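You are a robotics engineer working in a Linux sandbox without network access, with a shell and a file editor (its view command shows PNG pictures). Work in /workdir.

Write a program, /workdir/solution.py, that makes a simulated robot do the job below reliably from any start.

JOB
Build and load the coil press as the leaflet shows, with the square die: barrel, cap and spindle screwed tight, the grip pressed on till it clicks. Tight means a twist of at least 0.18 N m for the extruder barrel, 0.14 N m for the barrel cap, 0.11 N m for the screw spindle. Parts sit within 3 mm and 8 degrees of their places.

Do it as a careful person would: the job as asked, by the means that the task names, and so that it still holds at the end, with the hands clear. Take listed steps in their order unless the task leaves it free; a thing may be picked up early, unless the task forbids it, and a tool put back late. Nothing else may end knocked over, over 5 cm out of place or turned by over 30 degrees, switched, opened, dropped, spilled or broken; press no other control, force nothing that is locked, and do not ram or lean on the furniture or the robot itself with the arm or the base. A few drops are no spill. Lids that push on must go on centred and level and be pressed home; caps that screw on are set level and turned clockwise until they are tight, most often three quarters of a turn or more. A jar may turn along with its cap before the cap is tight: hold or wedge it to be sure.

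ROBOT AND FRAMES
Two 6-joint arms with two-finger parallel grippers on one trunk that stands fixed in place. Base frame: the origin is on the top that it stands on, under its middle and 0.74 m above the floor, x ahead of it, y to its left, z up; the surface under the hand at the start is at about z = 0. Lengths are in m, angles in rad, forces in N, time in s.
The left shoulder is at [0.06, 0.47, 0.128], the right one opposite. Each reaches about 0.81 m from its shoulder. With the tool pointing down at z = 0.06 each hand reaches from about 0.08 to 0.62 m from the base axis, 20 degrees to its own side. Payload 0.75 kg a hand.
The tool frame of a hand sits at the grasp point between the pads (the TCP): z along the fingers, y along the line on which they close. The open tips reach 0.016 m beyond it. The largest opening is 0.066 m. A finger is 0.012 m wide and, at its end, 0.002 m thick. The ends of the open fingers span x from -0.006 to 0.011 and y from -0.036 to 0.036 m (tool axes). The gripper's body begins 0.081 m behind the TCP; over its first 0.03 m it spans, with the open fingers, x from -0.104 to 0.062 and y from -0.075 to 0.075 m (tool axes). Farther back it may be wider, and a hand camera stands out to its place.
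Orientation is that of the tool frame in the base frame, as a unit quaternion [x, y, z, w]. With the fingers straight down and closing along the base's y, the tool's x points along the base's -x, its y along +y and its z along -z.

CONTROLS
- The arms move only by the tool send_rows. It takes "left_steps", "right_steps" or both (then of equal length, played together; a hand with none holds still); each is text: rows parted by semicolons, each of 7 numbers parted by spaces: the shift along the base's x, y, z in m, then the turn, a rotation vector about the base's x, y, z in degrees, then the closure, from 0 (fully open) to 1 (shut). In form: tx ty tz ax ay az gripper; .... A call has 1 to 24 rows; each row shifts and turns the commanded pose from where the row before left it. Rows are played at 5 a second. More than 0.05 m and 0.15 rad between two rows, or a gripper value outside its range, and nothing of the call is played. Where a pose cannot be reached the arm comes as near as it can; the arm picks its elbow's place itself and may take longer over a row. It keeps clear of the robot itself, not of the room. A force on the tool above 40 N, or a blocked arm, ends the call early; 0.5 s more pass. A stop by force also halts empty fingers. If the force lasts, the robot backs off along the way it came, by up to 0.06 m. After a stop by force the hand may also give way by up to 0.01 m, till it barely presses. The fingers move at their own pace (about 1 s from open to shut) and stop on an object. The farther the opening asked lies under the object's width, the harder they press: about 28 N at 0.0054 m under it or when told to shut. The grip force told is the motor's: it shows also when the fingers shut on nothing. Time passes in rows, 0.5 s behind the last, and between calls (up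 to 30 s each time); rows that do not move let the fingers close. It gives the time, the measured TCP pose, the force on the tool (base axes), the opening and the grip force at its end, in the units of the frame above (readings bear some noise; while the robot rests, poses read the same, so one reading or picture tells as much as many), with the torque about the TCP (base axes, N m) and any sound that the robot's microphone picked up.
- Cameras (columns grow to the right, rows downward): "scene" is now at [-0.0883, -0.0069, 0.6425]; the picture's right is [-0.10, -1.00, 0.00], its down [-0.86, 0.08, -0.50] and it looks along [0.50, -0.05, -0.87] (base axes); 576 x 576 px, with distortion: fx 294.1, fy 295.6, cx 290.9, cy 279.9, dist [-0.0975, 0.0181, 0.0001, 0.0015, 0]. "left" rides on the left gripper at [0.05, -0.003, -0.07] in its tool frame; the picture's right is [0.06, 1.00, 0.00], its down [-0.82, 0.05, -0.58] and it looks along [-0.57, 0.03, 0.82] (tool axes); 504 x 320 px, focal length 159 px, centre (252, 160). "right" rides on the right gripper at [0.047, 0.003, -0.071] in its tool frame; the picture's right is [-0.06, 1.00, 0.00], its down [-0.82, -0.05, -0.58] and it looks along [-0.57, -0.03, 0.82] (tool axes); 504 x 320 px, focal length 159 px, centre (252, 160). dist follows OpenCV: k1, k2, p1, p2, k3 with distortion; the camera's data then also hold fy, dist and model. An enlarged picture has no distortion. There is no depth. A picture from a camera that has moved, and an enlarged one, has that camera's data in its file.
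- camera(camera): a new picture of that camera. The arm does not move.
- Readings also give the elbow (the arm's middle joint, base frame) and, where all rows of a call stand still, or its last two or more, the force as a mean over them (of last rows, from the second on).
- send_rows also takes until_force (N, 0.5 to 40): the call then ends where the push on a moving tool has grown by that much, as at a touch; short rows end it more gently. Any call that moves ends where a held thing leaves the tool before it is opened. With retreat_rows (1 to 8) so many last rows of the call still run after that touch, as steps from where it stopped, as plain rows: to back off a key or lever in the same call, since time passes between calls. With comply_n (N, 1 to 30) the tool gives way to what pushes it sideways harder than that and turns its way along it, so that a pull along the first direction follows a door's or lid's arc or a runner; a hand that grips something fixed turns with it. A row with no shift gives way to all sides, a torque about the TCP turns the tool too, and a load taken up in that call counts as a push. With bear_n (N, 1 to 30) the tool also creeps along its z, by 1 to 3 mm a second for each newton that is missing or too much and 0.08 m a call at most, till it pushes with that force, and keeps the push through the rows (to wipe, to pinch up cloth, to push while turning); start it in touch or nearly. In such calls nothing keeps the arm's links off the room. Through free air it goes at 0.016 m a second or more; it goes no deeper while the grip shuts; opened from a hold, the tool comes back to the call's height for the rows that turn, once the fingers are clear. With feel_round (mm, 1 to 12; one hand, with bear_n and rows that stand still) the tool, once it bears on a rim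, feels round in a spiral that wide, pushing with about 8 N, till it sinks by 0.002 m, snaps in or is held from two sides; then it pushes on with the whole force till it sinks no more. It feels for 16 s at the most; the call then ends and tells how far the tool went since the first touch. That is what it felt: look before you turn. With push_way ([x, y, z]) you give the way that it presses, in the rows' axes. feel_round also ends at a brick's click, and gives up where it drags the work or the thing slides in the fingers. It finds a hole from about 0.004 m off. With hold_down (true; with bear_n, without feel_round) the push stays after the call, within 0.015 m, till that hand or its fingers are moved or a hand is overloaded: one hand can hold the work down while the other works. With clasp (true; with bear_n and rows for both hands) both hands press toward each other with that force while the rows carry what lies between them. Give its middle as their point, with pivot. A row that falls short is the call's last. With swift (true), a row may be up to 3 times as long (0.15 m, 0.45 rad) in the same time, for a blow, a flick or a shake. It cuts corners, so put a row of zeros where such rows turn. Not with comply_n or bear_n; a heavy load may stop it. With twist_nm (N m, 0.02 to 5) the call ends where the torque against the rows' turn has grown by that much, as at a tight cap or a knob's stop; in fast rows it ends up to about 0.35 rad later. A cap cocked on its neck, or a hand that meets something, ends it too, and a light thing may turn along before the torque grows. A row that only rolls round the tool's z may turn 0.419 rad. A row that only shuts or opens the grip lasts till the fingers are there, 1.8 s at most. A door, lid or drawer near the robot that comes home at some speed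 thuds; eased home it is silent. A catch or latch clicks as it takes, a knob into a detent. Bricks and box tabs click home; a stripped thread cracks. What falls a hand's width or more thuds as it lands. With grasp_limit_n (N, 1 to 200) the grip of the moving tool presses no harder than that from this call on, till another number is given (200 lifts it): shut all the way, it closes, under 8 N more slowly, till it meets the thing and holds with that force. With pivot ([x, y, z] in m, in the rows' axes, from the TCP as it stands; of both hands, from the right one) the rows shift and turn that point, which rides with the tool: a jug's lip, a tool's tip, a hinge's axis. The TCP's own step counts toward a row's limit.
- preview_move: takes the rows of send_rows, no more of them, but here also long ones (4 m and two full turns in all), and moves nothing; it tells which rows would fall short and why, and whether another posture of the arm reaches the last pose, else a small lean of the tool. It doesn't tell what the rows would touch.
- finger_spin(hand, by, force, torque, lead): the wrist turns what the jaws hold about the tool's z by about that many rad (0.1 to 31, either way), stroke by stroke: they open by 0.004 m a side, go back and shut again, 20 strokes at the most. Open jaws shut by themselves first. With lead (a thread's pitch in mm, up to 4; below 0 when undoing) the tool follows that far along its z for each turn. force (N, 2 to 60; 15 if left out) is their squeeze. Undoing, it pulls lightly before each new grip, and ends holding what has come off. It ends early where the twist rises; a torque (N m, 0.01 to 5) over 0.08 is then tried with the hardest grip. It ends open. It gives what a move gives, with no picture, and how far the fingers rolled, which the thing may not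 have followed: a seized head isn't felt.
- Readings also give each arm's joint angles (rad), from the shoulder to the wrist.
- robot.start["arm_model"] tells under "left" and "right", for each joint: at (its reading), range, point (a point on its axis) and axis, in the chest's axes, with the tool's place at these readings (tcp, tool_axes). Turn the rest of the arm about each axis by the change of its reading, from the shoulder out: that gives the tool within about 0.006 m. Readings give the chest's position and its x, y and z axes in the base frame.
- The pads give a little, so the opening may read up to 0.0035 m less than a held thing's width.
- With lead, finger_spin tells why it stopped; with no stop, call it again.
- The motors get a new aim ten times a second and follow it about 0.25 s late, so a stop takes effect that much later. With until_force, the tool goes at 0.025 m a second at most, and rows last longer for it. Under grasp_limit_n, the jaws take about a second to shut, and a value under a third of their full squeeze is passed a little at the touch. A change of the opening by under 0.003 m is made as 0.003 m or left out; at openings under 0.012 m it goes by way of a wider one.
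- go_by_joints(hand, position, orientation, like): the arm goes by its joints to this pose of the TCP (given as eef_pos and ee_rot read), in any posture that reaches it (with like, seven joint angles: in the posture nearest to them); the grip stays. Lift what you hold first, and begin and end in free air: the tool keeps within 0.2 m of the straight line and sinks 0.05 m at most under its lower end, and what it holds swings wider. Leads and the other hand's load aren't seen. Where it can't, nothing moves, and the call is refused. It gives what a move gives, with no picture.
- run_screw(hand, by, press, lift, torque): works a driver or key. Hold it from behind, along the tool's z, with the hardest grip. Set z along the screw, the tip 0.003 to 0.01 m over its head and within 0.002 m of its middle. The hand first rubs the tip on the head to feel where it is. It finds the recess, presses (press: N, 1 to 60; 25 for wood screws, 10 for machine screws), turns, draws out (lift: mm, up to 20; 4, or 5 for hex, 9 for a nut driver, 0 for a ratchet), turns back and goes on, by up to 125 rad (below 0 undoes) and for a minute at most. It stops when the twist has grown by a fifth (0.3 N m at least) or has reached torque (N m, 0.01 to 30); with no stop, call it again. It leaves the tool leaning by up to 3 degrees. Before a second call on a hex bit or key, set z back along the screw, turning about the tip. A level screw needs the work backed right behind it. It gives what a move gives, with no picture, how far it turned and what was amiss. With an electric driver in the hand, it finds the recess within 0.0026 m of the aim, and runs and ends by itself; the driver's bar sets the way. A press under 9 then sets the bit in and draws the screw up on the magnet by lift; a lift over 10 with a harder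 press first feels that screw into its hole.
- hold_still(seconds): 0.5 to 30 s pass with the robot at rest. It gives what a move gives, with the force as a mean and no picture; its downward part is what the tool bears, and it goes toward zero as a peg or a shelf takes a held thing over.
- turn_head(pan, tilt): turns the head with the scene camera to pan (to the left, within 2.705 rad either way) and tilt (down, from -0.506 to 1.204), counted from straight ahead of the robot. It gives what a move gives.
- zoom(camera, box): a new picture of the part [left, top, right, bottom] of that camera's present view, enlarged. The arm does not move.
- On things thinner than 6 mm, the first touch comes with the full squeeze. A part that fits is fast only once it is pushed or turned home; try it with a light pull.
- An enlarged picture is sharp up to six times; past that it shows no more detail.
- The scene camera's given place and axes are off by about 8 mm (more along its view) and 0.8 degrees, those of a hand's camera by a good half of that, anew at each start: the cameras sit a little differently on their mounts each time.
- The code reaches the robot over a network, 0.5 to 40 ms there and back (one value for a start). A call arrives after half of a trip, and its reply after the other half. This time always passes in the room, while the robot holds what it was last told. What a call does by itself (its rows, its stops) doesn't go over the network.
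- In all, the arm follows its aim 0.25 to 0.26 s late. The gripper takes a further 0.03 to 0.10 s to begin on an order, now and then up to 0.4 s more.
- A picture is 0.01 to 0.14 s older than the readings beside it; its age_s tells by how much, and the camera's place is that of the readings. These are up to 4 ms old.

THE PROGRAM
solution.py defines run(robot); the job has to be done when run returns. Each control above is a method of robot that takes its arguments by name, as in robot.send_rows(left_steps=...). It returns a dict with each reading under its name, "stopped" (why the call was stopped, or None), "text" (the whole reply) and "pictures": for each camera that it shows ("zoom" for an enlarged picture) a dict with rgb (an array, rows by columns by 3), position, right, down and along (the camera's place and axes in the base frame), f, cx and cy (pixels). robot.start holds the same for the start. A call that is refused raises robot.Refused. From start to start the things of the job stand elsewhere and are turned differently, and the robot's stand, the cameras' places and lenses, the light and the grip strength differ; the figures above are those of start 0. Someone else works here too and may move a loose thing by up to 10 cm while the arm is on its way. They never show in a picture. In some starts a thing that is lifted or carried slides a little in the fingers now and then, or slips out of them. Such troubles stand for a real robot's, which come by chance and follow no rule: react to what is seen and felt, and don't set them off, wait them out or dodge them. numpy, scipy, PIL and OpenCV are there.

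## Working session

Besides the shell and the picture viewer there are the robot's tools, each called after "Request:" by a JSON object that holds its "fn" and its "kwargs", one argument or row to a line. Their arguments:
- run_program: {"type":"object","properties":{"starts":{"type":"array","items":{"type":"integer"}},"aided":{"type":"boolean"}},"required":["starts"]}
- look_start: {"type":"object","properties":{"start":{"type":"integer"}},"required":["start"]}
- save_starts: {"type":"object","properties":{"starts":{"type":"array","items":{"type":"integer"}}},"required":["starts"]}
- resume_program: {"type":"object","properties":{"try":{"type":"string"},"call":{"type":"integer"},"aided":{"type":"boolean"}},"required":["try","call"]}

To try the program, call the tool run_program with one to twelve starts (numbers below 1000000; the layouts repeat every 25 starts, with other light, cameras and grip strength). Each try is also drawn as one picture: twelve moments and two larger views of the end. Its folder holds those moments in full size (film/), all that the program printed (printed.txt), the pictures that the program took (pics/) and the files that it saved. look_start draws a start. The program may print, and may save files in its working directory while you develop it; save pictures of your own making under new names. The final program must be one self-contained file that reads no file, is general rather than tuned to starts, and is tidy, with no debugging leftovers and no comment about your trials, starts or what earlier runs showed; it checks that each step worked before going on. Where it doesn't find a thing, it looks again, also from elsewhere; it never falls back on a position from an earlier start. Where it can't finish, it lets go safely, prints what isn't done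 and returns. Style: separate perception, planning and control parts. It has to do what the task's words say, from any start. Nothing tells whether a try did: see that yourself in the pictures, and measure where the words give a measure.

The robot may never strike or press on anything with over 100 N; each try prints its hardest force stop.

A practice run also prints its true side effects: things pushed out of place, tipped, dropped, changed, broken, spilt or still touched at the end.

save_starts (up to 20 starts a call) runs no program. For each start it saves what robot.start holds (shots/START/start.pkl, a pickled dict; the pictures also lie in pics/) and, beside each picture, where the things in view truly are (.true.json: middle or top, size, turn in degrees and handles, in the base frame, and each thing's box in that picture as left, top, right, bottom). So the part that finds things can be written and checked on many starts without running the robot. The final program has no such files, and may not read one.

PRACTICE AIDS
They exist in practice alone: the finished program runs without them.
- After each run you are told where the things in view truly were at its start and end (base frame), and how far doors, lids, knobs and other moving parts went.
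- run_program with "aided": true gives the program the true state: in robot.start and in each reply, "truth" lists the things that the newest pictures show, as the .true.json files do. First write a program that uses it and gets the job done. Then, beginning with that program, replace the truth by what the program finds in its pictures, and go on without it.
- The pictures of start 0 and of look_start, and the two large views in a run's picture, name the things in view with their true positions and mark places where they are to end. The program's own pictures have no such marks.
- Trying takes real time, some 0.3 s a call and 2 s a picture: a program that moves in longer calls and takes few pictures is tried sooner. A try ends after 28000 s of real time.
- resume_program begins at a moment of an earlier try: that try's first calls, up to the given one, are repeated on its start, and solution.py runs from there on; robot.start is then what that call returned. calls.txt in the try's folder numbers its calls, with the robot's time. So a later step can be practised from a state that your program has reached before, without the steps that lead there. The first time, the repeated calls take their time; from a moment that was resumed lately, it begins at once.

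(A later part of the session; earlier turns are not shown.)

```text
truly, at the end (base frame, m): extruder stand middle [0.529, -0.076, 0.046], turned 90.0 degrees; sealing ring middle [0.53, -0.076, 0.064], turned 78.0 degrees; extruder barrel middle [0.529, -0.076, 0.114], turned 42.0 degrees; barrel cap middle [0.529, -0.076, 0.161], turned -129.0 degrees; screw spindle middle [0.529, -0.076, 0.193], turned -149.0 degrees; black hand grip middle [0.529, -0.076, 0.227], turned -156.0 degrees; blue towel middle [0.322, -0.541, 0.019], its own corners [[0.266, -0.623, 0.001], [0.216, -0.476, 0.002], [0.312, -0.466, 0.029], [0.437, -0.581, 0.001]], 25% lying open; teal t-shirt middle [0.382, 0.415, 0.035], its own corners (two of the hem, then the upper outer ends) [[0.462, 0.409, 0.002], [0.383, 0.389, 0.001], [0.364, 0.513, 0.001], [0.442, 0.341, 0.003]], the middle of its top edge [0.289, 0.467, 0.002], 18% lying open; folded teal t-shirt middle [0.546, 0.668, 0.031], turned 91.0 degrees; folded teal t-shirt middle [0.537, 0.663, 0.01], turned 89.0 degrees; round die middle [0.58, -0.366, 0.023], turned 90.0 degrees
#77 Trouble: stopped in row 11 (right hand): the held thing left the tool; the commanded pose is now the measured one.
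#78 Trouble: the sealing ring slipped out of the fingers.
#124 The sealing ring is in place.
#154 The square die is in place.
#269 The extruder barrel is down and turns no more under a twist of 0.23 N m.
#271 The extruder barrel is in place.
#301 The terracotta clay plug is in place.
#362 The white clay plug is in place.
#402 The extruder piston is in place.
#496 The barrel cap is down and turns no more under a twist of 0.18 N m.
#498 The barrel cap is in place.
#636 The screw spindle is down and turns no more under a twist of 0.14 N m.
#638 The screw spindle is in place.
#674 Trouble: stopped in row 6 (right hand): the held thing left the tool; the commanded pose is now the measured one.
#675 Trouble: the black hand grip slipped out of the fingers.
#707 The black hand grip stayed on the rim.
#733 The black hand grip is in place.
#733 The coil press is built and loaded.

start 335: the program ran to its end; ended at 1553 s after 722 calls; force stops 0; side effects: none; picture: runs/060_start335/film.png
truly, at the start (base frame, m): extruder stand middle [0.479, -0.107, 0.046], turned 155.0 degrees; sealing ring middle [0.49, -0.345, 0.023], turned 90.0 degrees; square die middle [0.58, -0.295, 0.023], turned 90.0 degrees; terracotta clay plug middle [0.675, 0.029, 0.012], turned -36.0 degrees; white clay plug middle [0.417, 0.027, 0.024], turned 37.0 degrees; extruder piston middle [0.503, 0.048, 0.022], turned -107.0 degrees; extruder barrel middle [0.652, -0.33, 0.032], turned 6.0 degrees; barrel cap middle [0.408, 0.11, 0.023], turned 134.0 degrees; screw spindle middle [0.331, 0.238, 0.012], turned 159.0 degrees; black hand grip middle [0.583, 0.225, 0.022], turned -102.0 degrees; coil press leaflet middle [0.206, -0.119, 0.133], turned 102.0 degrees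; coil press ware board middle [0.51, -0.075, 0.02], turned 90.0 degrees; teal t-shirt middle [0.382, 0.415, 0.035], its own corners (two of the hem, then the upper outer ends) [[0.462, 0.409, 0.002], [0.383, 0.389, 0.001], [0.364, 0.513, 0.001], [0.442, 0.341, 0.003]], the middle of its top edge [0.289, 0.467, 0.002], 18% lying open; strap die middle [0.58, -0.225, 0.023], turned 90.0 degrees; round die middle [0.58, -0.365, 0.023], turned 90.0 degrees; blue towel middle [0.322, -0.541, 0.019], its own corners [[0.266, -0.623, 0.001], [0.216, -0.476, 0.002], [0.312, -0.466, 0.029], [0.437, -0.581, 0.001]], 25% lying open
truly, at the end (base frame, m): extruder stand middle [0.48, -0.107, 0.046], turned 156.0 degrees; sealing ring middle [0.479, -0.107, 0.064], turned 145.0 degrees; terracotta clay plug middle [0.479, -0.107, 0.098], turned -126.0 degrees; white clay plug middle [0.479, -0.107, 0.122], turned -14.0 degrees; extruder piston middle [0.48, -0.106, 0.144], turned -152.0 degrees; extruder barrel middle [0.48, -0.107, 0.114], turned 22.0 degrees; barrel cap middle [0.48, -0.107, 0.161], turned -78.0 degrees; screw spindle middle [0.48, -0.107, 0.193], turned 144.0 degrees; black hand grip middle [0.48, -0.107, 0.227], turned -76.0 degrees; blue towel middle [0.322, -0.541, 0.019], its own corners [[0.266, -0.623, 0.001], [0.216, -0.476, 0.002], [0.312, -0.466, 0.029], [0.437, -0.581, 0.001]], 25% lying open; teal t-shirt middle [0.382, 0.415, 0.035], its own corners (two of the hem, then the upper outer ends) [[0.462, 0.409, 0.002], [0.383, 0.389, 0.001], [0.364, 0.513, 0.001], [0.442, 0.341, 0.003]], the middle of its top edge [0.289, 0.467, 0.002], 18% lying open; folded teal t-shirt middle [0.546, 0.668, 0.031], turned 91.0 degrees; folded teal t-shirt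 middle [0.537, 0.663, 0.01], turned 89.0 degrees; round die middle [0.579, -0.366, 0.023], turned 90.0 degrees
#103 The sealing ring is in place.
#133 The square die is in place.
#252 The extruder barrel is down and turns no more under a twist of 0.23 N m.
#254 The extruder barrel is in place.
#284 The terracotta clay plug stayed on the rim.
#293 Trouble: the terracotta clay plug sat awry in the fingers.
#327 The terracotta clay plug is in place.
#377 The white clay plug is in place.
#435 The extruder piston is in place.
#541 The barrel cap is down and turns no more under a twist of 0.18 N m.
#543 The barrel cap is in place.
#581 The screw spindle is not in its seat.
#590 Trouble: the screw spindle is not where it was seen.
#681 The screw spindle is down and turns no more under a twist of 0.14 N m.
#683 The screw spindle is in place.
#720 The black hand grip is in place.
#720 The coil press is built and loaded.

start 326: the program ran to its end; ended at 1590 s after 767 calls; force stops 0; side effects: none; picture: runs/060_start326/film.png
truly, at the start (base frame, m): extruder stand middle [0.53, -0.075, 0.046], turned 90.0 degrees; sealing ring middle [0.49, -0.345, 0.023], turned 90.0 degrees; square die middle [0.58, -0.295, 0.023], turned 90.0 degrees; terracotta clay plug middle [0.393, -0.024, 0.024], turned 56.0 degrees; white clay plug middle [0.508, 0.122, 0.024], turned -123.0 degrees; extruder piston middle [0.399, 0.106, 0.022], turned 154.0 degrees; extruder barrel middle [0.399, -0.265, 0.036], turned -172.0 degrees; barrel cap middle [0.667, 0.171, 0.011], turned 81.0 degrees; screw spindle middle [0.618, 0.256, 0.021], turned 129.0 degrees; black hand grip middle [0.49, 0.22, 0.022], turned -23.0 degrees; coil press leaflet middle [0.213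, -0.087, 0.133], turned 90.0 degrees; strap die middle [0.58, -0.225, 0.023], turned 90.0 degrees; coil press ware board middle [0.51, -0.075, 0.02], turned 90.0 degrees; round die middle [0.58, -0.365, 0.023], turned 90.0 degrees; blue towel middle [0.323, -0.541, 0.019], its own corners [[0.266, -0.623, 0.001], [0.216, -0.476, 0.002], [0.312, -0.466, 0.029], [0.437, -0.581, 0.001]], 25% lying open; teal t-shirt middle [0.382, 0.415, 0.035], its own corners (two of the hem, then the upper outer ends) [[0.462, 0.409, 0.002], [0.383, 0.389, 0.001], [0.364, 0.513, 0.001], [0.442, 0.342, 0.003]], the middle of its top edge [0.289, 0.467, 0.002], 18% lying open
truly, at the end (base frame, m): extruder stand middle [0.528, -0.076, 0.046], turned 90.0 degrees; sealing ring middle [0.53, -0.076, 0.064], turned 87.0 degrees; terracotta clay plug middle [0.529, -0.077, 0.098], turned 9.0 degrees; white clay plug middle [0.528, -0.076, 0.122], turned -167.0 degrees; extruder piston middle [0.528, -0.076, 0.144], turned 116.0 degrees; extruder barrel middle [0.528, -0.076, 0.114], turned 64.0 degrees; barrel cap middle [0.528, -0.076, 0.162], turned -104.0 degrees; screw spindle middle [0.528, -0.076, 0.193], turned -142.0 degrees; black hand grip middle [0.528, -0.076, 0.227], turned -134.0 degrees; blue towel middle [0.323, -0.541, 0.019], its own corners [[0.266, -0.623, 0.001], [0.216, -0.476, 0.002], [0.312, -0.466, 0.029], [0.437, -0.581, 0.001]], 25% lying open; teal t-shirt middle [0.382, 0.415, 0.035], its own corners (two of the hem, then the upper outer ends) [[0.462, 0.409, 0.002], [0.383, 0.389, 0.001], [0.364, 0.513, 0.001], [0.442, 0.342, 0.003]], the middle of its top edge [0.289, 0.467, 0.002], 18% lying open; folded teal t-shirt middle [0.545, 0.668, 0.031], turned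 91.0 degrees; folded teal t-shirt middle [0.537, 0.663, 0.01], turned 89.0 degrees; round die middle [0.579, -0.365, 0.023], turned 90.0 degrees
#94 The sealing ring is in place.
#122 The square die is in place.
#268 The extruder barrel is down and turns no more under a twist of 0.23 N m.
#270 The extruder barrel is in place.
#300 The terracotta clay plug is in place.
#352 The white clay plug is in place.
#404 The extruder piston is in place.
#547 The barrel cap is down and turns no more under a twist of 0.18 N m.
#549 The barrel cap is in place.
#701 The screw spindle is down and turns no more under a twist of 0.14 N m.
#703 The screw spindle is in place.
#765 The black hand grip is in place.
#765 The coil press is built and loaded.

start 342: the program ran to its end; ended at 1835 s after 820 calls; force stops 0; side effects: none; picture: runs/060_start342/film.png
truly, at the start (base frame, m): extruder stand middle [0.458, -0.138, 0.046], turned 168.0 degrees; sealing ring middle [0.49, -0.345, 0.023], turned 90.0 degrees; square die middle [0.58, -0.295, 0.023], turned 90.0 degrees; terracotta clay plug middle [0.413, 0.012, 0.024], turned 33.0 degrees; white clay plug middle [0.405, 0.127, 0.024], turned -30.0 degrees; extruder piston middle [0.664, 0.041, 0.01], turned 132.0 degrees; extruder barrel middle [0.388, -0.332, 0.032], turned 78.0 degrees; barrel cap middle [0.474, 0.154, 0.023], turned 17.0 degrees; screw spindle middle [0.475, 0.235, 0.024], turned -27.0 degrees; black hand grip middle [0.622, 0.198, 0.022], turned -170.0 degrees; coil press leaflet middle [0.245, -0.033, 0.133], turned 89.0 degrees; coil press ware board middle [0.51, -0.075, 0.02], turned 90.0 degrees; teal t-shirt middle [0.382, 0.415, 0.035], its own corners (two of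 the hem, then the upper outer ends) [[0.462, 0.409, 0.002], [0.383, 0.389, 0.001], [0.364, 0.513, 0.001], [0.442, 0.341, 0.003]], the middle of its top edge [0.289, 0.467, 0.002], 18% lying open; strap die middle [0.58, -0.225, 0.023], turned 90.0 degrees; blue towel middle [0.322, -0.541, 0.019], its own corners [[0.266, -0.623, 0.001], [0.216, -0.476, 0.002], [0.312, -0.466, 0.029], [0.437, -0.581, 0.001]], 25% lying open; round die middle [0.58, -0.365, 0.023], turned 90.0 degrees
truly, at the end (base frame, m): extruder stand middle [0.457, -0.139, 0.046], turned 168.0 degrees; sealing ring middle [0.456, -0.138, 0.064], turned 140.0 degrees; terracotta clay plug middle [0.458, -0.138, 0.098], turned 6.0 degrees; white clay plug middle [0.458, -0.139, 0.122], turned -98.0 degrees; extruder piston middle [0.457, -0.138, 0.144], turned 29.0 degrees; extruder barrel middle [0.457, -0.139, 0.114], turned -5.0 degrees; barrel cap middle [0.457, -0.139, 0.162], turned 176.0 degrees; screw spindle middle [0.457, -0.139, 0.193], turned -136.0 degrees; black hand grip middle [0.457, -0.139, 0.227], turned 85.0 degrees; blue towel middle [0.322, -0.541, 0.019], its own corners [[0.266, -0.623, 0.001], [0.216, -0.476, 0.002], [0.312, -0.466, 0.029], [0.437, -0.581, 0.001]], 25% lying open; teal t-shirt middle [0.382, 0.415, 0.035], its own corners (two of the hem, then the upper outer ends) [[0.462, 0.409, 0.002], [0.383, 0.389, 0.001], [0.364, 0.513, 0.001], [0.442, 0.341, 0.003]], the middle of its top edge [0.289, 0.467, 0.002], 18% lying open; folded teal t-shirt middle [0.546, 0.668, 0.031], turned 91.0 degrees; folded teal t-shirt middle [0.537, 0.663, 0.01], turned 89.0 degrees; round die middle [0.58, -0.365, 0.023], turned 90.0 degrees
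#99 The sealing ring is in place.
#120 The square die stayed on the rim.
#132 The square die stayed on the rim.
#145 The square die stayed on the rim.
#163 The square die is in place.
#273 The extruder barrel is down and turns no more under a twist of 0.23 N m.
#275 The extruder barrel is in place.
#310 The terracotta clay plug is in place.
#342 Trouble: the white clay plug does not lie as it was seen.
#409 The white clay plug is in place.
#472 The extruder piston is in place.
#595 The barrel cap is down and turns no more under a twist of 0.18 N m.
#597 The barrel cap is in place.
#753 The screw spindle is down and turns no more under a twist of 0.14 N m.
#755 The screw spindle is in place.
#818 The black hand grip is in place.
#818 The coil press is built and loaded.

start 301: the program ran to its end; ended at 1657 s after 797 calls; force stops 0; side effects: none; picture: runs/060_start301/film.png
truly, at the start (base frame, m): extruder stand middle [0.53, -0.075, 0.046], turned 90.0 degrees; sealing ring middle [0.49, -0.345, 0.023], turned 90.0 degrees; square die middle [0.58, -0.295, 0.023], turned 90.0 degrees; terracotta clay plug middle [0.393, -0.024, 0.024], turned 55.0 degrees; white clay plug middle [0.508, 0.122, 0.024], turned -124.0 degrees; extruder piston middle [0.399, 0.106, 0.022], turned 153.0 degrees; extruder barrel middle [0.399, -0.265, 0.036], turned -172.0 degrees; barrel cap middle [0.667, 0.171, 0.011], turned 81.0 degrees; screw spindle middle [0.618, 0.256, 0.021], turned 129.0 degrees; black hand grip middle [0.49, 0.22, 0.022], turned -23.0 degrees; coil press leaflet middle [0.213, -0.087, 0.133], turned 90.0 degrees; strap die middle [0.58, -0.225, 0.023], turned 90.0 degrees; coil press ware board middle [0.51, -0.075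, 0.02], turned 90.0 degrees; round die middle [0.58, -0.365, 0.023], turned 90.0 degrees; blue towel middle [0.322, -0.541, 0.019], its own corners [[0.266, -0.623, 0.001], [0.216, -0.476, 0.002], [0.312, -0.466, 0.029], [0.437, -0.581, 0.001]], 25% lying open; teal t-shirt middle [0.382, 0.415, 0.035], its own corners (two of the hem, then the upper outer ends) [[0.462, 0.409, 0.002], [0.383, 0.389, 0.001], [0.364, 0.513, 0.001], [0.442, 0.341, 0.003]], the middle of its top edge [0.289, 0.467, 0.002], 18% lying open
truly, at the end (base frame, m): extruder stand middle [0.53, -0.075, 0.046], turned 90.0 degrees; sealing ring middle [0.53, -0.076, 0.064], turned 85.0 degrees; terracotta clay plug middle [0.529, -0.075, 0.098], turned 3.0 degrees; white clay plug middle [0.529, -0.075, 0.122], turned -175.0 degrees; extruder piston middle [0.529, -0.076, 0.144], turned 116.0 degrees; extruder barrel middle [0.53, -0.075, 0.114], turned 62.0 degrees; barrel cap middle [0.53, -0.075, 0.162], turned -122.0 degrees; screw spindle middle [0.53, -0.075, 0.193], turned -128.0 degrees; black hand grip middle [0.53, -0.075, 0.227], turned -125.0 degrees; blue towel middle [0.322, -0.541, 0.019], its own corners [[0.266, -0.623, 0.001], [0.216, -0.476, 0.002], [0.312, -0.466, 0.029], [0.437, -0.581, 0.001]], 25% lying open; teal t-shirt middle [0.382, 0.415, 0.035], its own corners (two of the hem, then the upper outer ends) [[0.462, 0.409, 0.002], [0.383, 0.389, 0.001], [0.364, 0.513, 0.001], [0.442, 0.341, 0.003]], the middle of its top edge [0.289, 0.467, 0.002], 18% lying open; folded teal t-shirt middle [0.546, 0.668, 0.031], turned 91.0 degrees; folded teal t-shirt middle [0.537, 0.663, 0.01], turned 89.0 degrees; round die middle [0.58, -0.365, 0.023], turned 90.0 degrees
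#101 The sealing ring is in place.
#131 The square die is in place.
#286 The extruder barrel is down and turns no more under a twist of 0.23 N m.
#288 The extruder barrel is in place.
#315 The terracotta clay plug is in place.
#367 The white clay plug is in place.
#422 The extruder piston is in place.
#453 Trouble: the barrel cap does not lie as it was seen.
#600 The barrel cap is down and turns no more under a twist of 0.18 N m.
#602 The barrel cap is in place.
#738 The screw spindle is down and turns no more under a twist of 0.14 N m.
#740 The screw spindle is in place.
#795 The black hand grip is in place.
#795 The coil press is built and loaded.

start 356: the program ran to its end; ended at 1695 s after 810 calls; force stops 0; side effects: none; picture: runs/060_start356/film.png
truly, at the start (base frame, m): extruder stand middle [0.549, -0.059, 0.046], turned 88.0 degrees; sealing ring middle [0.497, -0.327, 0.023], turned 88.0 degrees; square die middle [0.589, -0.281, 0.023], turned 88.0 degrees; terracotta clay plug middle [0.41, 0.117, 0.024], turned -86.0 degrees; white clay plug middle [0.381, 0.053, 0.016], turned 87.0 degrees; extruder piston middle [0.638, 0.101, 0.022], turned 121.0 degrees; extruder barrel middle [0.444, -0.225, 0.037], turned 72.0 degrees; barrel cap middle [0.53, 0.118, 0.023], turned -16.0 degrees; screw spindle middle [0.533, 0.296, 0.016], turned 112.0 degrees; black hand grip middle [0.601, 0.228, 0.022], turned -64.0 degrees; coil press leaflet middle [0.23, -0.022, 0.133], turned 80.0 degrees; coil press ware board middle [0.529, -0.058, 0.02], turned 88.0 degrees; strap die middle [0.592, -0.211, 0.023], turned 88.0 degrees; teal t-shirt middle [0.382, 0.415, 0.035], its own corners (two of the hem, then the upper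 outer ends) [[0.462, 0.409, 0.002], [0.383, 0.389, 0.001], [0.364, 0.513, 0.001], [0.442, 0.341, 0.003]], the middle of its top edge [0.289, 0.467, 0.002], 18% lying open; round die middle [0.586, -0.351, 0.023], turned 88.0 degrees; blue towel middle [0.322, -0.541, 0.019], its own corners [[0.266, -0.623, 0.001], [0.216, -0.476, 0.002], [0.312, -0.466, 0.029], [0.437, -0.581, 0.001]], 25% lying open
truly, at the end (base frame, m): extruder stand middle [0.544, -0.057, 0.046], turned 91.0 degrees; sealing ring middle [0.543, -0.057, 0.064], turned -2.0 degrees; square die middle [0.545, -0.057, 0.081], turned 178.0 degrees; terracotta clay plug middle [0.544, -0.057, 0.098], turned -150.0 degrees; white clay plug middle [0.545, -0.058, 0.122], turned -63.0 degrees; extruder piston middle [0.544, -0.058, 0.144], turned 8.0 degrees; extruder barrel middle [0.544, -0.057, 0.114], turned 155.0 degrees; barrel cap middle [0.544, -0.057, 0.161], turned 139.0 degrees; screw spindle middle [0.544, -0.057, 0.193], turned -21.0 degrees; black hand grip middle [0.544, -0.057, 0.227], turned -129.0 degrees; blue towel middle [0.322, -0.541, 0.019], its own corners [[0.266, -0.623, 0.001], [0.216, -0.476, 0.002], [0.312, -0.466, 0.029], [0.437, -0.581, 0.001]], 25% lying open; teal t-shirt middle [0.382, 0.415, 0.035], its own corners (two of the hem, then the upper outer ends) [[0.462, 0.409, 0.002], [0.383, 0.389, 0.001], [0.364, 0.513, 0.001], [0.442, 0.341, 0.003]], the middle of its top edge [0.289, 0.467, 0.002], 18% lying open; folded teal t-shirt middle [0.546, 0.668, 0.031], turned 91.0 degrees; folded teal t-shirt middle [0.537, 0.663, 0.01], turned 89.0 degrees; round die middle [0.586, -0.351, 0.023], turned 88.0 degrees
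#104 The sealing ring is in place.
#136 The square die is in place.
#151 Trouble: the extruder barrel slipped out of the fingers.
#277 The extruder barrel is down and turns no more under a twist of 0.23 N m.
#279 The extruder barrel is in place.
#309 The terracotta clay plug is in place.
#369 The white clay plug is in place.
#431 The extruder piston is in place.
#545 The barrel cap is down and turns no more under a twist of 0.18 N m.
#547 The barrel cap is in place.
#563 Trouble: stopped in row 8 (left hand): the held thing left the tool; the commanded pose is now the measured one.
#564 Trouble: the screw spindle slipped out of the fingers.
#728 The screw spindle is down and turns no more under a twist of 0.14 N m.
#730 The screw spindle is in place.
#745 Trouble: the black hand grip slipped out of the fingers.
#808 The black hand grip is in place.
#808 The coil press is built and loaded.
```

```bash
cd /workdir && ls runs | tail -20 && wc src/p*.py
```

```text
055_start230
055_start233
055_start235
055_start238
055_start239
055_start240
055_start242
055_start244
060_start244
060_start301
060_start309
060_start324
060_start326
060_start335
060_start337
060_start339
060_start342
060_start356
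060_start358
060_start365
   115    366   3024 src/p0_head.py
   277   1877  13696 src/p1_models.py
   510   3079  25555 src/p2_vision.py
   473   3132  25236 src/p3_planning.py
   234   1200  10368 src/p4_control.py
   388   2064  19453 src/p5_job.py
   341   1911  16971 src/p6_build.py
  2338  13629 114303 src/prog.py
  4676  27258 228606 total
```

```bash
cd /workdir && cat src/p0_head.py src/p1_models.py
```

```text
"""Builds and loads the coil press as its leaflet shows.

Parts of this file: geometry, part models, perception, planning, control, the job.
Lengths are in m and angles in rad, except in the part models, which are in mm.
"""
from dataclasses import dataclass, replace
from functools import cached_property
from itertools import product

import cv2
import numpy as np
from scipy.optimize import least_squares
from scipy.spatial.distance import cdist
from scipy.spatial.transform import Rotation


class Trouble(Exception):
    """A step did not work out; the message says what was seen or felt."""


# ======================================================================================
# Geometry
# ======================================================================================

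X, Y, Z = np.eye(3)


def rot(vector):
    return Rotation.from_rotvec(vector).as_matrix()


def rotvec(matrix):
    return Rotation.from_matrix(matrix).as_rotvec()


def rot_y(angle):
    c, s = np.cos(angle), np.sin(angle)
    return np.array([[c, 0, s], [0, 1, 0], [-s, 0, c]])


def rot_z(angle):
    c, s = np.cos(angle), np.sin(angle)
    return np.array([[c, -s, 0], [s, c, 0], [0, 0, 1]])


def norm(vector):
    return float(np.linalg.norm(vector))


def unit(vector):
    return np.asarray(vector, float) / (norm(vector) + 1e-12)


def wrap(angle, period=2 * np.pi):
    return (angle + period / 2) % period - period / 2


def angle_between(a, b):
    return float(np.arccos(np.clip(unit(a) @ unit(b), -1, 1)))


def turn_onto(a, b):
    """The least rotation that takes direction a to direction b."""
    axis = np.cross(a, b)
    if norm(axis) < 1e-9:
        axis = np.cross(a, X if abs(unit(a)[0]) < 0.9 else Y)
    return rot(unit(axis) * angle_between(a, b))


def around(count, start=0.0):
    return start + np.arange(count) * 2 * np.pi / count


def heading(azimuth):
    return np.array([np.cos(azimuth), np.sin(azimuth), 0.0])


class Pose:
    """A rigid transform: rotation R, then shift p."""

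    def __init__(self, R=None, p=(0, 0, 0)):
        self.R = np.eye(3) if R is None else R
        self.p = np.array(p, float)

    def __matmul__(self, other):
        return Pose(self.R @ other.R, self.p + self.R @ other.p)

    def __call__(self, points):
        return np.asarray(points) @ self.R.T + self.p

    @property
    def inv(self):
        return Pose(self.R.T, -self.R.T @ self.p)

    @property
    def axis(self):
        return self.R[:, 2]

    @property
    def yaw(self):
        return float(np.arctan2(self.R[1, 0], self.R[0, 0]))

    def at(self, height):
        """The point that far along the pose's own z."""
        return self.p + height * self.axis

    def shifted(self, shift):
        return Pose(self.R, self.p + shift)

    def turned(self, R, about):
        return Pose(R @ self.R, about + R @ (self.p - about))

    def toward(self, other, share):
        return Pose(rot(share * rotvec(other.R @ self.R.T)) @ self.R,
                    self.p + share * (other.p - self.p))


# ======================================================================================
# Part models (mm; origin on the axis at the lower end, z up as built in)
# ======================================================================================

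class Shape:
    """A body of tubes and boxes, with the edges that a picture of it shows.

    tubes: (z0, z1, inner radius, outer radius); boxes: (low corner, high corner);
    circles: (z, radius); ribs: circles that show only from close by;
    flanks: (z0, z1, radius) of outlines; lines: (end, end);
    screen: another shape in the same frame that may hide these edges.
    """

    def __init__(self, tubes=(), boxes=(), circles=(), ribs=(), flanks=(), lines=(), screen=None,
                 shiny=False):
        self.screen, self.shiny = screen, shiny
        self.ribs = np.reshape(ribs, (-1, 2)) / 1000
        self.tubes = np.reshape(tubes, (-1, 4)) / 1000
        self.boxes = np.reshape(boxes, (-1, 2, 3)) / 1000
        self.circles = np.reshape(circles, (-1, 2)) / 1000
        self.flanks = np.reshape(flanks, (-1, 3)) / 1000
        self.lines = np.reshape(lines, (-1, 2, 3)) / 1000

    def contains(self, points, skin=0.0003):
        radius, z = np.hypot(points[..., 0], points[..., 1]), points[..., 2]
        inside = np.zeros(z.shape, bool)
        for z0, z1, inner, outer in self.tubes:
            inside |= ((z > z0 + skin) & (z < z1 - skin) & (radius < outer - skin)
                       & (radius >= (inner + skin if inner else 0)))
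        for low, high in self.boxes:
            inside |= ((points > low + skin) & (points < high - skin)).all(-1)
        return inside | self.screen.contains(points) if self.screen else inside

    def distance(self, points):
        """Signed distance of points from the body, its bores counted as filled."""
        radius, z = np.hypot(points[:, 0], points[:, 1]), points[:, 2]
        excess = [np.column_stack([radius - outer, np.maximum(z0 - z, z - z1)])
                  for z0, z1, _, outer in self.tubes]
        excess += [np.maximum(low - points, points - high) for low, high in self.boxes]
        return np.min([np.linalg.norm(np.maximum(e, 0), axis=1) + np.minimum(e.max(1), 0)
                       for e in excess], axis=0)

    def edges(self, eye, step, close=False):
        """Points and tangents of the edges that can be seen from the point eye."""
        points, tangents, lines = [], [], list(self.lines)
        for z, radius in [*self.circles, *self.ribs] if close else self.circles:
            a = around(max(8, int(2 * np.pi * radius / step)))
            points.append(np.column_stack([radius * np.cos(a), radius * np.sin(a), z + 0 * a]))
            tangents.append(np.column_stack([-np.sin(a), np.cos(a), 0 * a]))
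        for z0, z1, radius in self.flanks:
            spread = np.arccos(radius / max(np.hypot(eye[0], eye[1]), radius))
            for side in (-spread, spread) if spread > 0.2 else ():
                foot = radius * heading(np.arctan2(eye[1], eye[0]) + side)
                lines.append((foot + z0 * Z, foot + z1 * Z))
        for a, b in lines:
            count = max(2, int(norm(b - a) / step))
            points.append(a + np.outer((np.arange(count) + 0.5) / count, b - a))
            tangents.append(np.tile(unit(b - a), (count, 1)))
        points, tangents = np.vstack(points), np.vstack(tangents)
        rays = eye - points
        rays /= np.linalg.norm(rays, axis=1, keepdims=True)
        reach = 0.0008 * 1.16 ** np.arange(34)
        seen = ~self.contains(points[:, None] + rays[:, None] * reach[:, None]).any(1)
        return points[seen], tangents[seen]

    @cached_property
    def hull(self):
        """Points that span the body."""
        points = [outer * heading(a) + z * Z for z0, z1, _, outer in self.tubes
                  for z in (z0, z1) for a in around(16)]
        points += [(x, y, z) for box in self.boxes
                   for x in box[:, 0] for y in box[:, 1] for z in box[:, 2]]
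        return np.array(points)

    @cached_property
    def bounds(self):
        return self.hull.min(0), self.hull.max(0)

    @cached_property
    def core(self):
        """Points well inside the tubes: from any side they show the body's colour."""
        return np.array([(0.65 * outer + 0.35 * inner) * heading(a) + (z0 + k * (z1 - z0)) * Z
                         for z0, z1, inner, outer in self.tubes
                         for k in (0.25, 0.75) for a in around(8, k)])


class Heap:
    """Cloths on the table, as mounds over the covered cells of a grid."""

    def __init__(self, covered, cell):
        covered = covered.astype(np.uint8)
        outside, inside = (cv2.distanceTransform(m, cv2.DIST_L2, 5) for m in (1 - covered, covered))
        self.beyond, self.cell = (outside - inside) * cell, cell
        self.bounds = np.zeros(3), np.array([*np.multiply(covered.shape, cell), 0.065])
        self.give = 0.004       # how deep the hand may brush into them

    def distance(self, points):
        cells = np.clip((points[:, :2] / self.cell).astype(int), 0, np.subtract(self.beyond.shape, 1))
        beyond = self.beyond[cells[:, 0], cells[:, 1]]
        slope = 0.8 * (points[:, 2] - 0.015) + 0.6 * beyond
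        return np.max([beyond, slope, points[:, 2] - self.bounds[1][2]], axis=0) + self.give


def stacked(layers, screens=()):
    """One shape out of (shape, height in m) pairs on a common axis, screened by further ones."""
    def gather(name, upward):
        return 1000 * np.concatenate([getattr(shape, name) + height * np.array(upward)
                                      for shape, height in layers])

    return Shape(gather("tubes", (1, 1, 0, 0)), gather("boxes", Z), gather("circles", (1, 0)),
                 gather("ribs", (1, 0)), gather("flanks", (1, 1, 0)), gather("lines", Z),
                 stacked(screens) if screens else None)


def rectangle(x, y, z):
    corners = [(-x, -y, z), (x, -y, z), (x, y, z), (-x, y, z)]
    return list(zip(corners, corners[1:] + corners[:1]))


def block(x, y, z):
    """An upright box with its origin in the middle of its foot."""
    posts = [((a, b, 0), (a, b, z)) for a in (-x, x) for b in (-y, y)]
    return Shape(boxes=[((-x, -y, 0), (x, y, z))],
                 lines=rectangle(x, y, 0) + rectangle(x, y, z) + posts)


def slug(height, chamfer, bands=()):
    low, high, face = chamfer, height - chamfer, 16 - chamfer
    return Shape(tubes=[(0, height, 0, face), (low, high, 0, 16)], flanks=[(low, high, 16)],
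                 circles=[(0, face), (height, face)] + [(z, 16) for z in (low, high, *bands)])


@dataclass(frozen=True)
class Thread:
    pitch: float            # m
    tight: float            # the twist that counts as tight, N m
    squeeze: float          # a grip that slips only well beyond that twist, N

    @property
    def rise(self):
        return self.pitch / (2 * np.pi)

    @property
    def sought(self):
        """The twist at which turning ends, with a margin over the one that counts as tight."""
        return 1.3 * self.tight


@dataclass(frozen=True, eq=False)
class Part:
    name: str
    colour: str
    shape: Shape
    width: float = 0        # between the fingers when it is held (m, like the next four)
    hold: float = 0         # height of the finger tips on it then
    entry: float = 0        # height over the stand's foot at which its lower end enters
    seat: float = 0         # the same once it is built in
    sink: float = 0         # how far the hand goes down past the entry
    tip: float = 0          # tilt that leads it in; below 0 if it goes over the part beneath
    squeeze: float = 200    # most that the grip may press, N
    thread: Thread = None
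    two_way: bool = False   # either end may be the top

    @property
    def height(self):
        return float(self.shape.bounds[1][2])

    @property
    def stands(self):
        """Whether it rests on its end when loose."""
        return self.height < 0.05

    @property
    def lies(self):
        """Whether it can rest on its side."""
        return self.height > 0.6 * self.width > 0.01

    def middle(self, pose):
        return pose.at(self.height / 2)


STAND = Part("stand", "brass", Shape(
    tubes=[(41, 50, 11.8, 35), (50, 64.9, 11.8, 21.5), (64.9, 68, 19.1, 21.6)],
    boxes=[((-75, -55, 0), (75, 55, 13.5)), ((32, -24.5, 0), (46, 24.5, 49)),
           ((-46, -24.5, 0), (-32, 24.5, 49))],
    circles=[(68, 21.57), (68, 19.13), (64.9, 11.84), (64.9, 19.13), (50, 35), (41, 35),
             (50, 21.4)]))
RING = Part("sealing ring", "red", Shape(
    tubes=[(0, 4.9, 22.3, 28)], circles=[(4.9, 28), (4.9, 22.3), (0, 28), (0, 22.3)]),
    0.0057, 0.0015, 0.068, 0.050, tip=-0.32, squeeze=20, two_way=True)
SQUARE_HOLE = Shape(tubes=[(0, 9, 0, 18.5)], lines=rectangle(6.42, 6.42, 9))
DIE = Part("square die", "brass", Shape(
    tubes=[(0, 9, 0, 18.5)], circles=[(9, 18.5), (0, 18.5)], lines=rectangle(6.42, 6.42, 9)),
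    0.037, 0.004, 0.068, 0.065, 0.005, 0.15, two_way=True)
BARREL = Part("extruder barrel", "steel", Shape(
    tubes=[(0, 23, 21.8, 26.8), (19, 95, 16.7, 21)], flanks=[(0, 23, 27.3), (23, 85, 21)],
    circles=[(0, 26.6), (0, 21.8), (23, 26.9), (94.9, 21), (94.9, 16.7)], shiny=True),
    0.042, 0.040, 0.068, 0.0545, 0.01, -0.14, thread=Thread(0.003, 0.18, 18))
RED_PLUG = Part("terracotta clay plug", "clay", slug(24, 2),
                0.032, 0.012, 0.150, 0.074, 0.011, 0.15, two_way=True)
WHITE_PLUG = Part("white clay plug", "white", slug(24, 2),
                  0.032, 0.012, 0.150, 0.098, 0.011, 0.15, two_way=True)
PISTON = Part("extruder piston", "blue", slug(20, 1.5, (8.3, 11.65)),
              0.032, 0.010, 0.150, 0.122, 0.009, 0.15, two_way=True)
CAP = Part("barrel cap", "brass", Shape(
    tubes=[(0, 22, 6.4, 26.3)], flanks=[(0, 22, 26.7)], circles=[(22, 26.35), (22, 6.4), (0, 26.1)]),
    0.053, 0.0055, 0.150, 0.138, 0.01, -0.14, thread=Thread(0.003, 0.14, 16))
SPINDLE = Part("screw spindle", "steel", Shape(
    tubes=[(0, 4, 0, 2.4), (3.2, 50, 0, 5.2), (50.4, 63.8, 0, 13.3), (50.2, 78, 0, 4.9)],
    circles=[(0, 2.5), (50.8, 13.1), (63.5, 13.1), (77.9, 4.2)],
    flanks=[(4, 48, 5.5), (51, 63, 14.1), (64, 76.5, 5)],
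    ribs=[(z + 3.97 * i, radius) for i in range(11) for z, radius in ((3.2, 5.1), (5.1, 5.87))],
    shiny=True),
    0.028, 0.0505, 0.160, 0.142, 0.01, thread=Thread(0.004, 0.11, 26))
GRIP = Part("black hand grip", "black", Shape(
    tubes=[(2, 18, 0, 27.6), (0, 20, 0, 25.9)], circles=[(20.2, 25.75), (0, 26.2)],
    flanks=[(3, 17, 28.5)]), 0.056, 0.0045, 0.220, 0.2035, 0.016, -0.1)
CHARGE = [RED_PLUG, WHITE_PLUG, PISTON]     # these slide down the barrel
ORDER = [RING, DIE, BARREL, *CHARGE, CAP, SPINDLE, GRIP]

BOARD = Part("ware board", None, block(340, 130, 12))
BLOCK = Part("wooden block", "wood", Shape(
    tubes=[(0, 28, 6, 20)], boxes=[((-20, -20, 0), (20, 20, 28))], circles=[(28, 6.5)],
    lines=1000 * block(20, 20, 28).lines), 0.05)
ROUND_DIE = Part("round die", "steel", Shape(
    tubes=[(0, 9, 0, 18.5)], circles=[(9, 18.5), (0, 18.5), (9, 6.5)]), 0.037)
STRAP_DIE = Part("strap die", "black", Shape(
    tubes=[(0, 9, 0, 18.5)], circles=[(9, 18.5), (0, 18.5)]), 0.037)
BYSTANDERS = [BLOCK, ROUND_DIE, STRAP_DIE]
RAILS = {part: Part("rails", None, block(26, 26, 8)) for part in (RING, DIE)}
LEAFLET = Part("leaflet", None, Shape(
    boxes=[((-215, -100 + i * 16.5, 0), (215, -72 + i * 16.5, 27 + i * 27)) for i in range(10)]))
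LEAFLET_EDGES = Shape(
    boxes=[((-210, -96, 0), (210, 96, 0.1))],
    lines=rectangle(210, 96, 3) + [((-210, 57, 264), (210, 57, 264))]
    + [((x, -96, 3), (x, 57, 264)) for x in (-210, 210)])
MAST = Part("camera mast", None, Shape(tubes=[(0, 700, 0, 30), (0, 40, 0, 52)]))

# A finger's cross sections in the tool frame: z, lowest and highest x, and the inner and
# outer y beyond half of the opening.
FINGER = np.array([(16, -1.3, 8.6, 0, 1.8), (8, -4, 10.2, 0.7, 5.3), (-2, -7.5, 12.2, 1.7, 9.7),
                   (-15, -12, 14.9, 3, 15.3), (-30, -17, 17, 4.4, 28),
                   (-45, -22.5, 19, 5.8, 42), (-60, -28, 21, 7, 42)]) / 1000
PINCH = np.array([0.0036, 0, 0.012])    # midway between the pads
TIPS = np.array([(-0.006, 0, 0.016), (0.011, 0, 0.016)])    # what a finger's end touches with


def finger_points(opening, side):
    return np.array([(x, side * (opening / 2 + y), z) for z, *across in FINGER
                     for x in across[:2] for y in across[2:]])


def finger_outline(opening):
    """The edges of both fingers as the hand's camera sees them."""
    corners = np.array([(8.6, 0.03, 15.97), (-1.26, -0.1, 15.58), (-20.65, 5.38, -40),
                        (8.64, 1.6, 15.97), (14.89, 15.31, -15)]) + 500 * opening * Y
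    lines = corners[[(0, 1), (1, 2), (3, 4), (0, 3)],]
    return Shape(boxes=[((0, 0, 0), (0.1, 0.1, 0.1))], lines=[*lines, *lines * [1, -1, 1]])


def ends(part, pose):
    """A part's pose, also seen from its other end if that may be the top."""
    return [pose, pose @ Pose(rot_y(np.pi), part.height * Z)][:1 + part.two_way]


def attitudes(part, middle, count=24):
    """Poses in which a loose part may rest with its middle at a point, lying in so many ways."""
    axes = []
    if part is not SPINDLE:
        axes += [Z] + [unit(Z + 0.45 * heading(a)) for a in around(8) if part in ORDER]
    if part.lies:
        axes += [unit(heading(a) + rise * Z) for a in around(count)[:count // (1 + part.two_way)]
                 for rise in {BARREL: (-0.08,), SPINDLE: (0, 0.2)}.get(part, (0,))]
    return [Pose(turn_onto(Z, axis) @ rot_z(yaw), middle - axis * part.height / 2)
            for axis in axes for yaw in (around(5) / 4 if len(part.shape.lines) else [0])]
```

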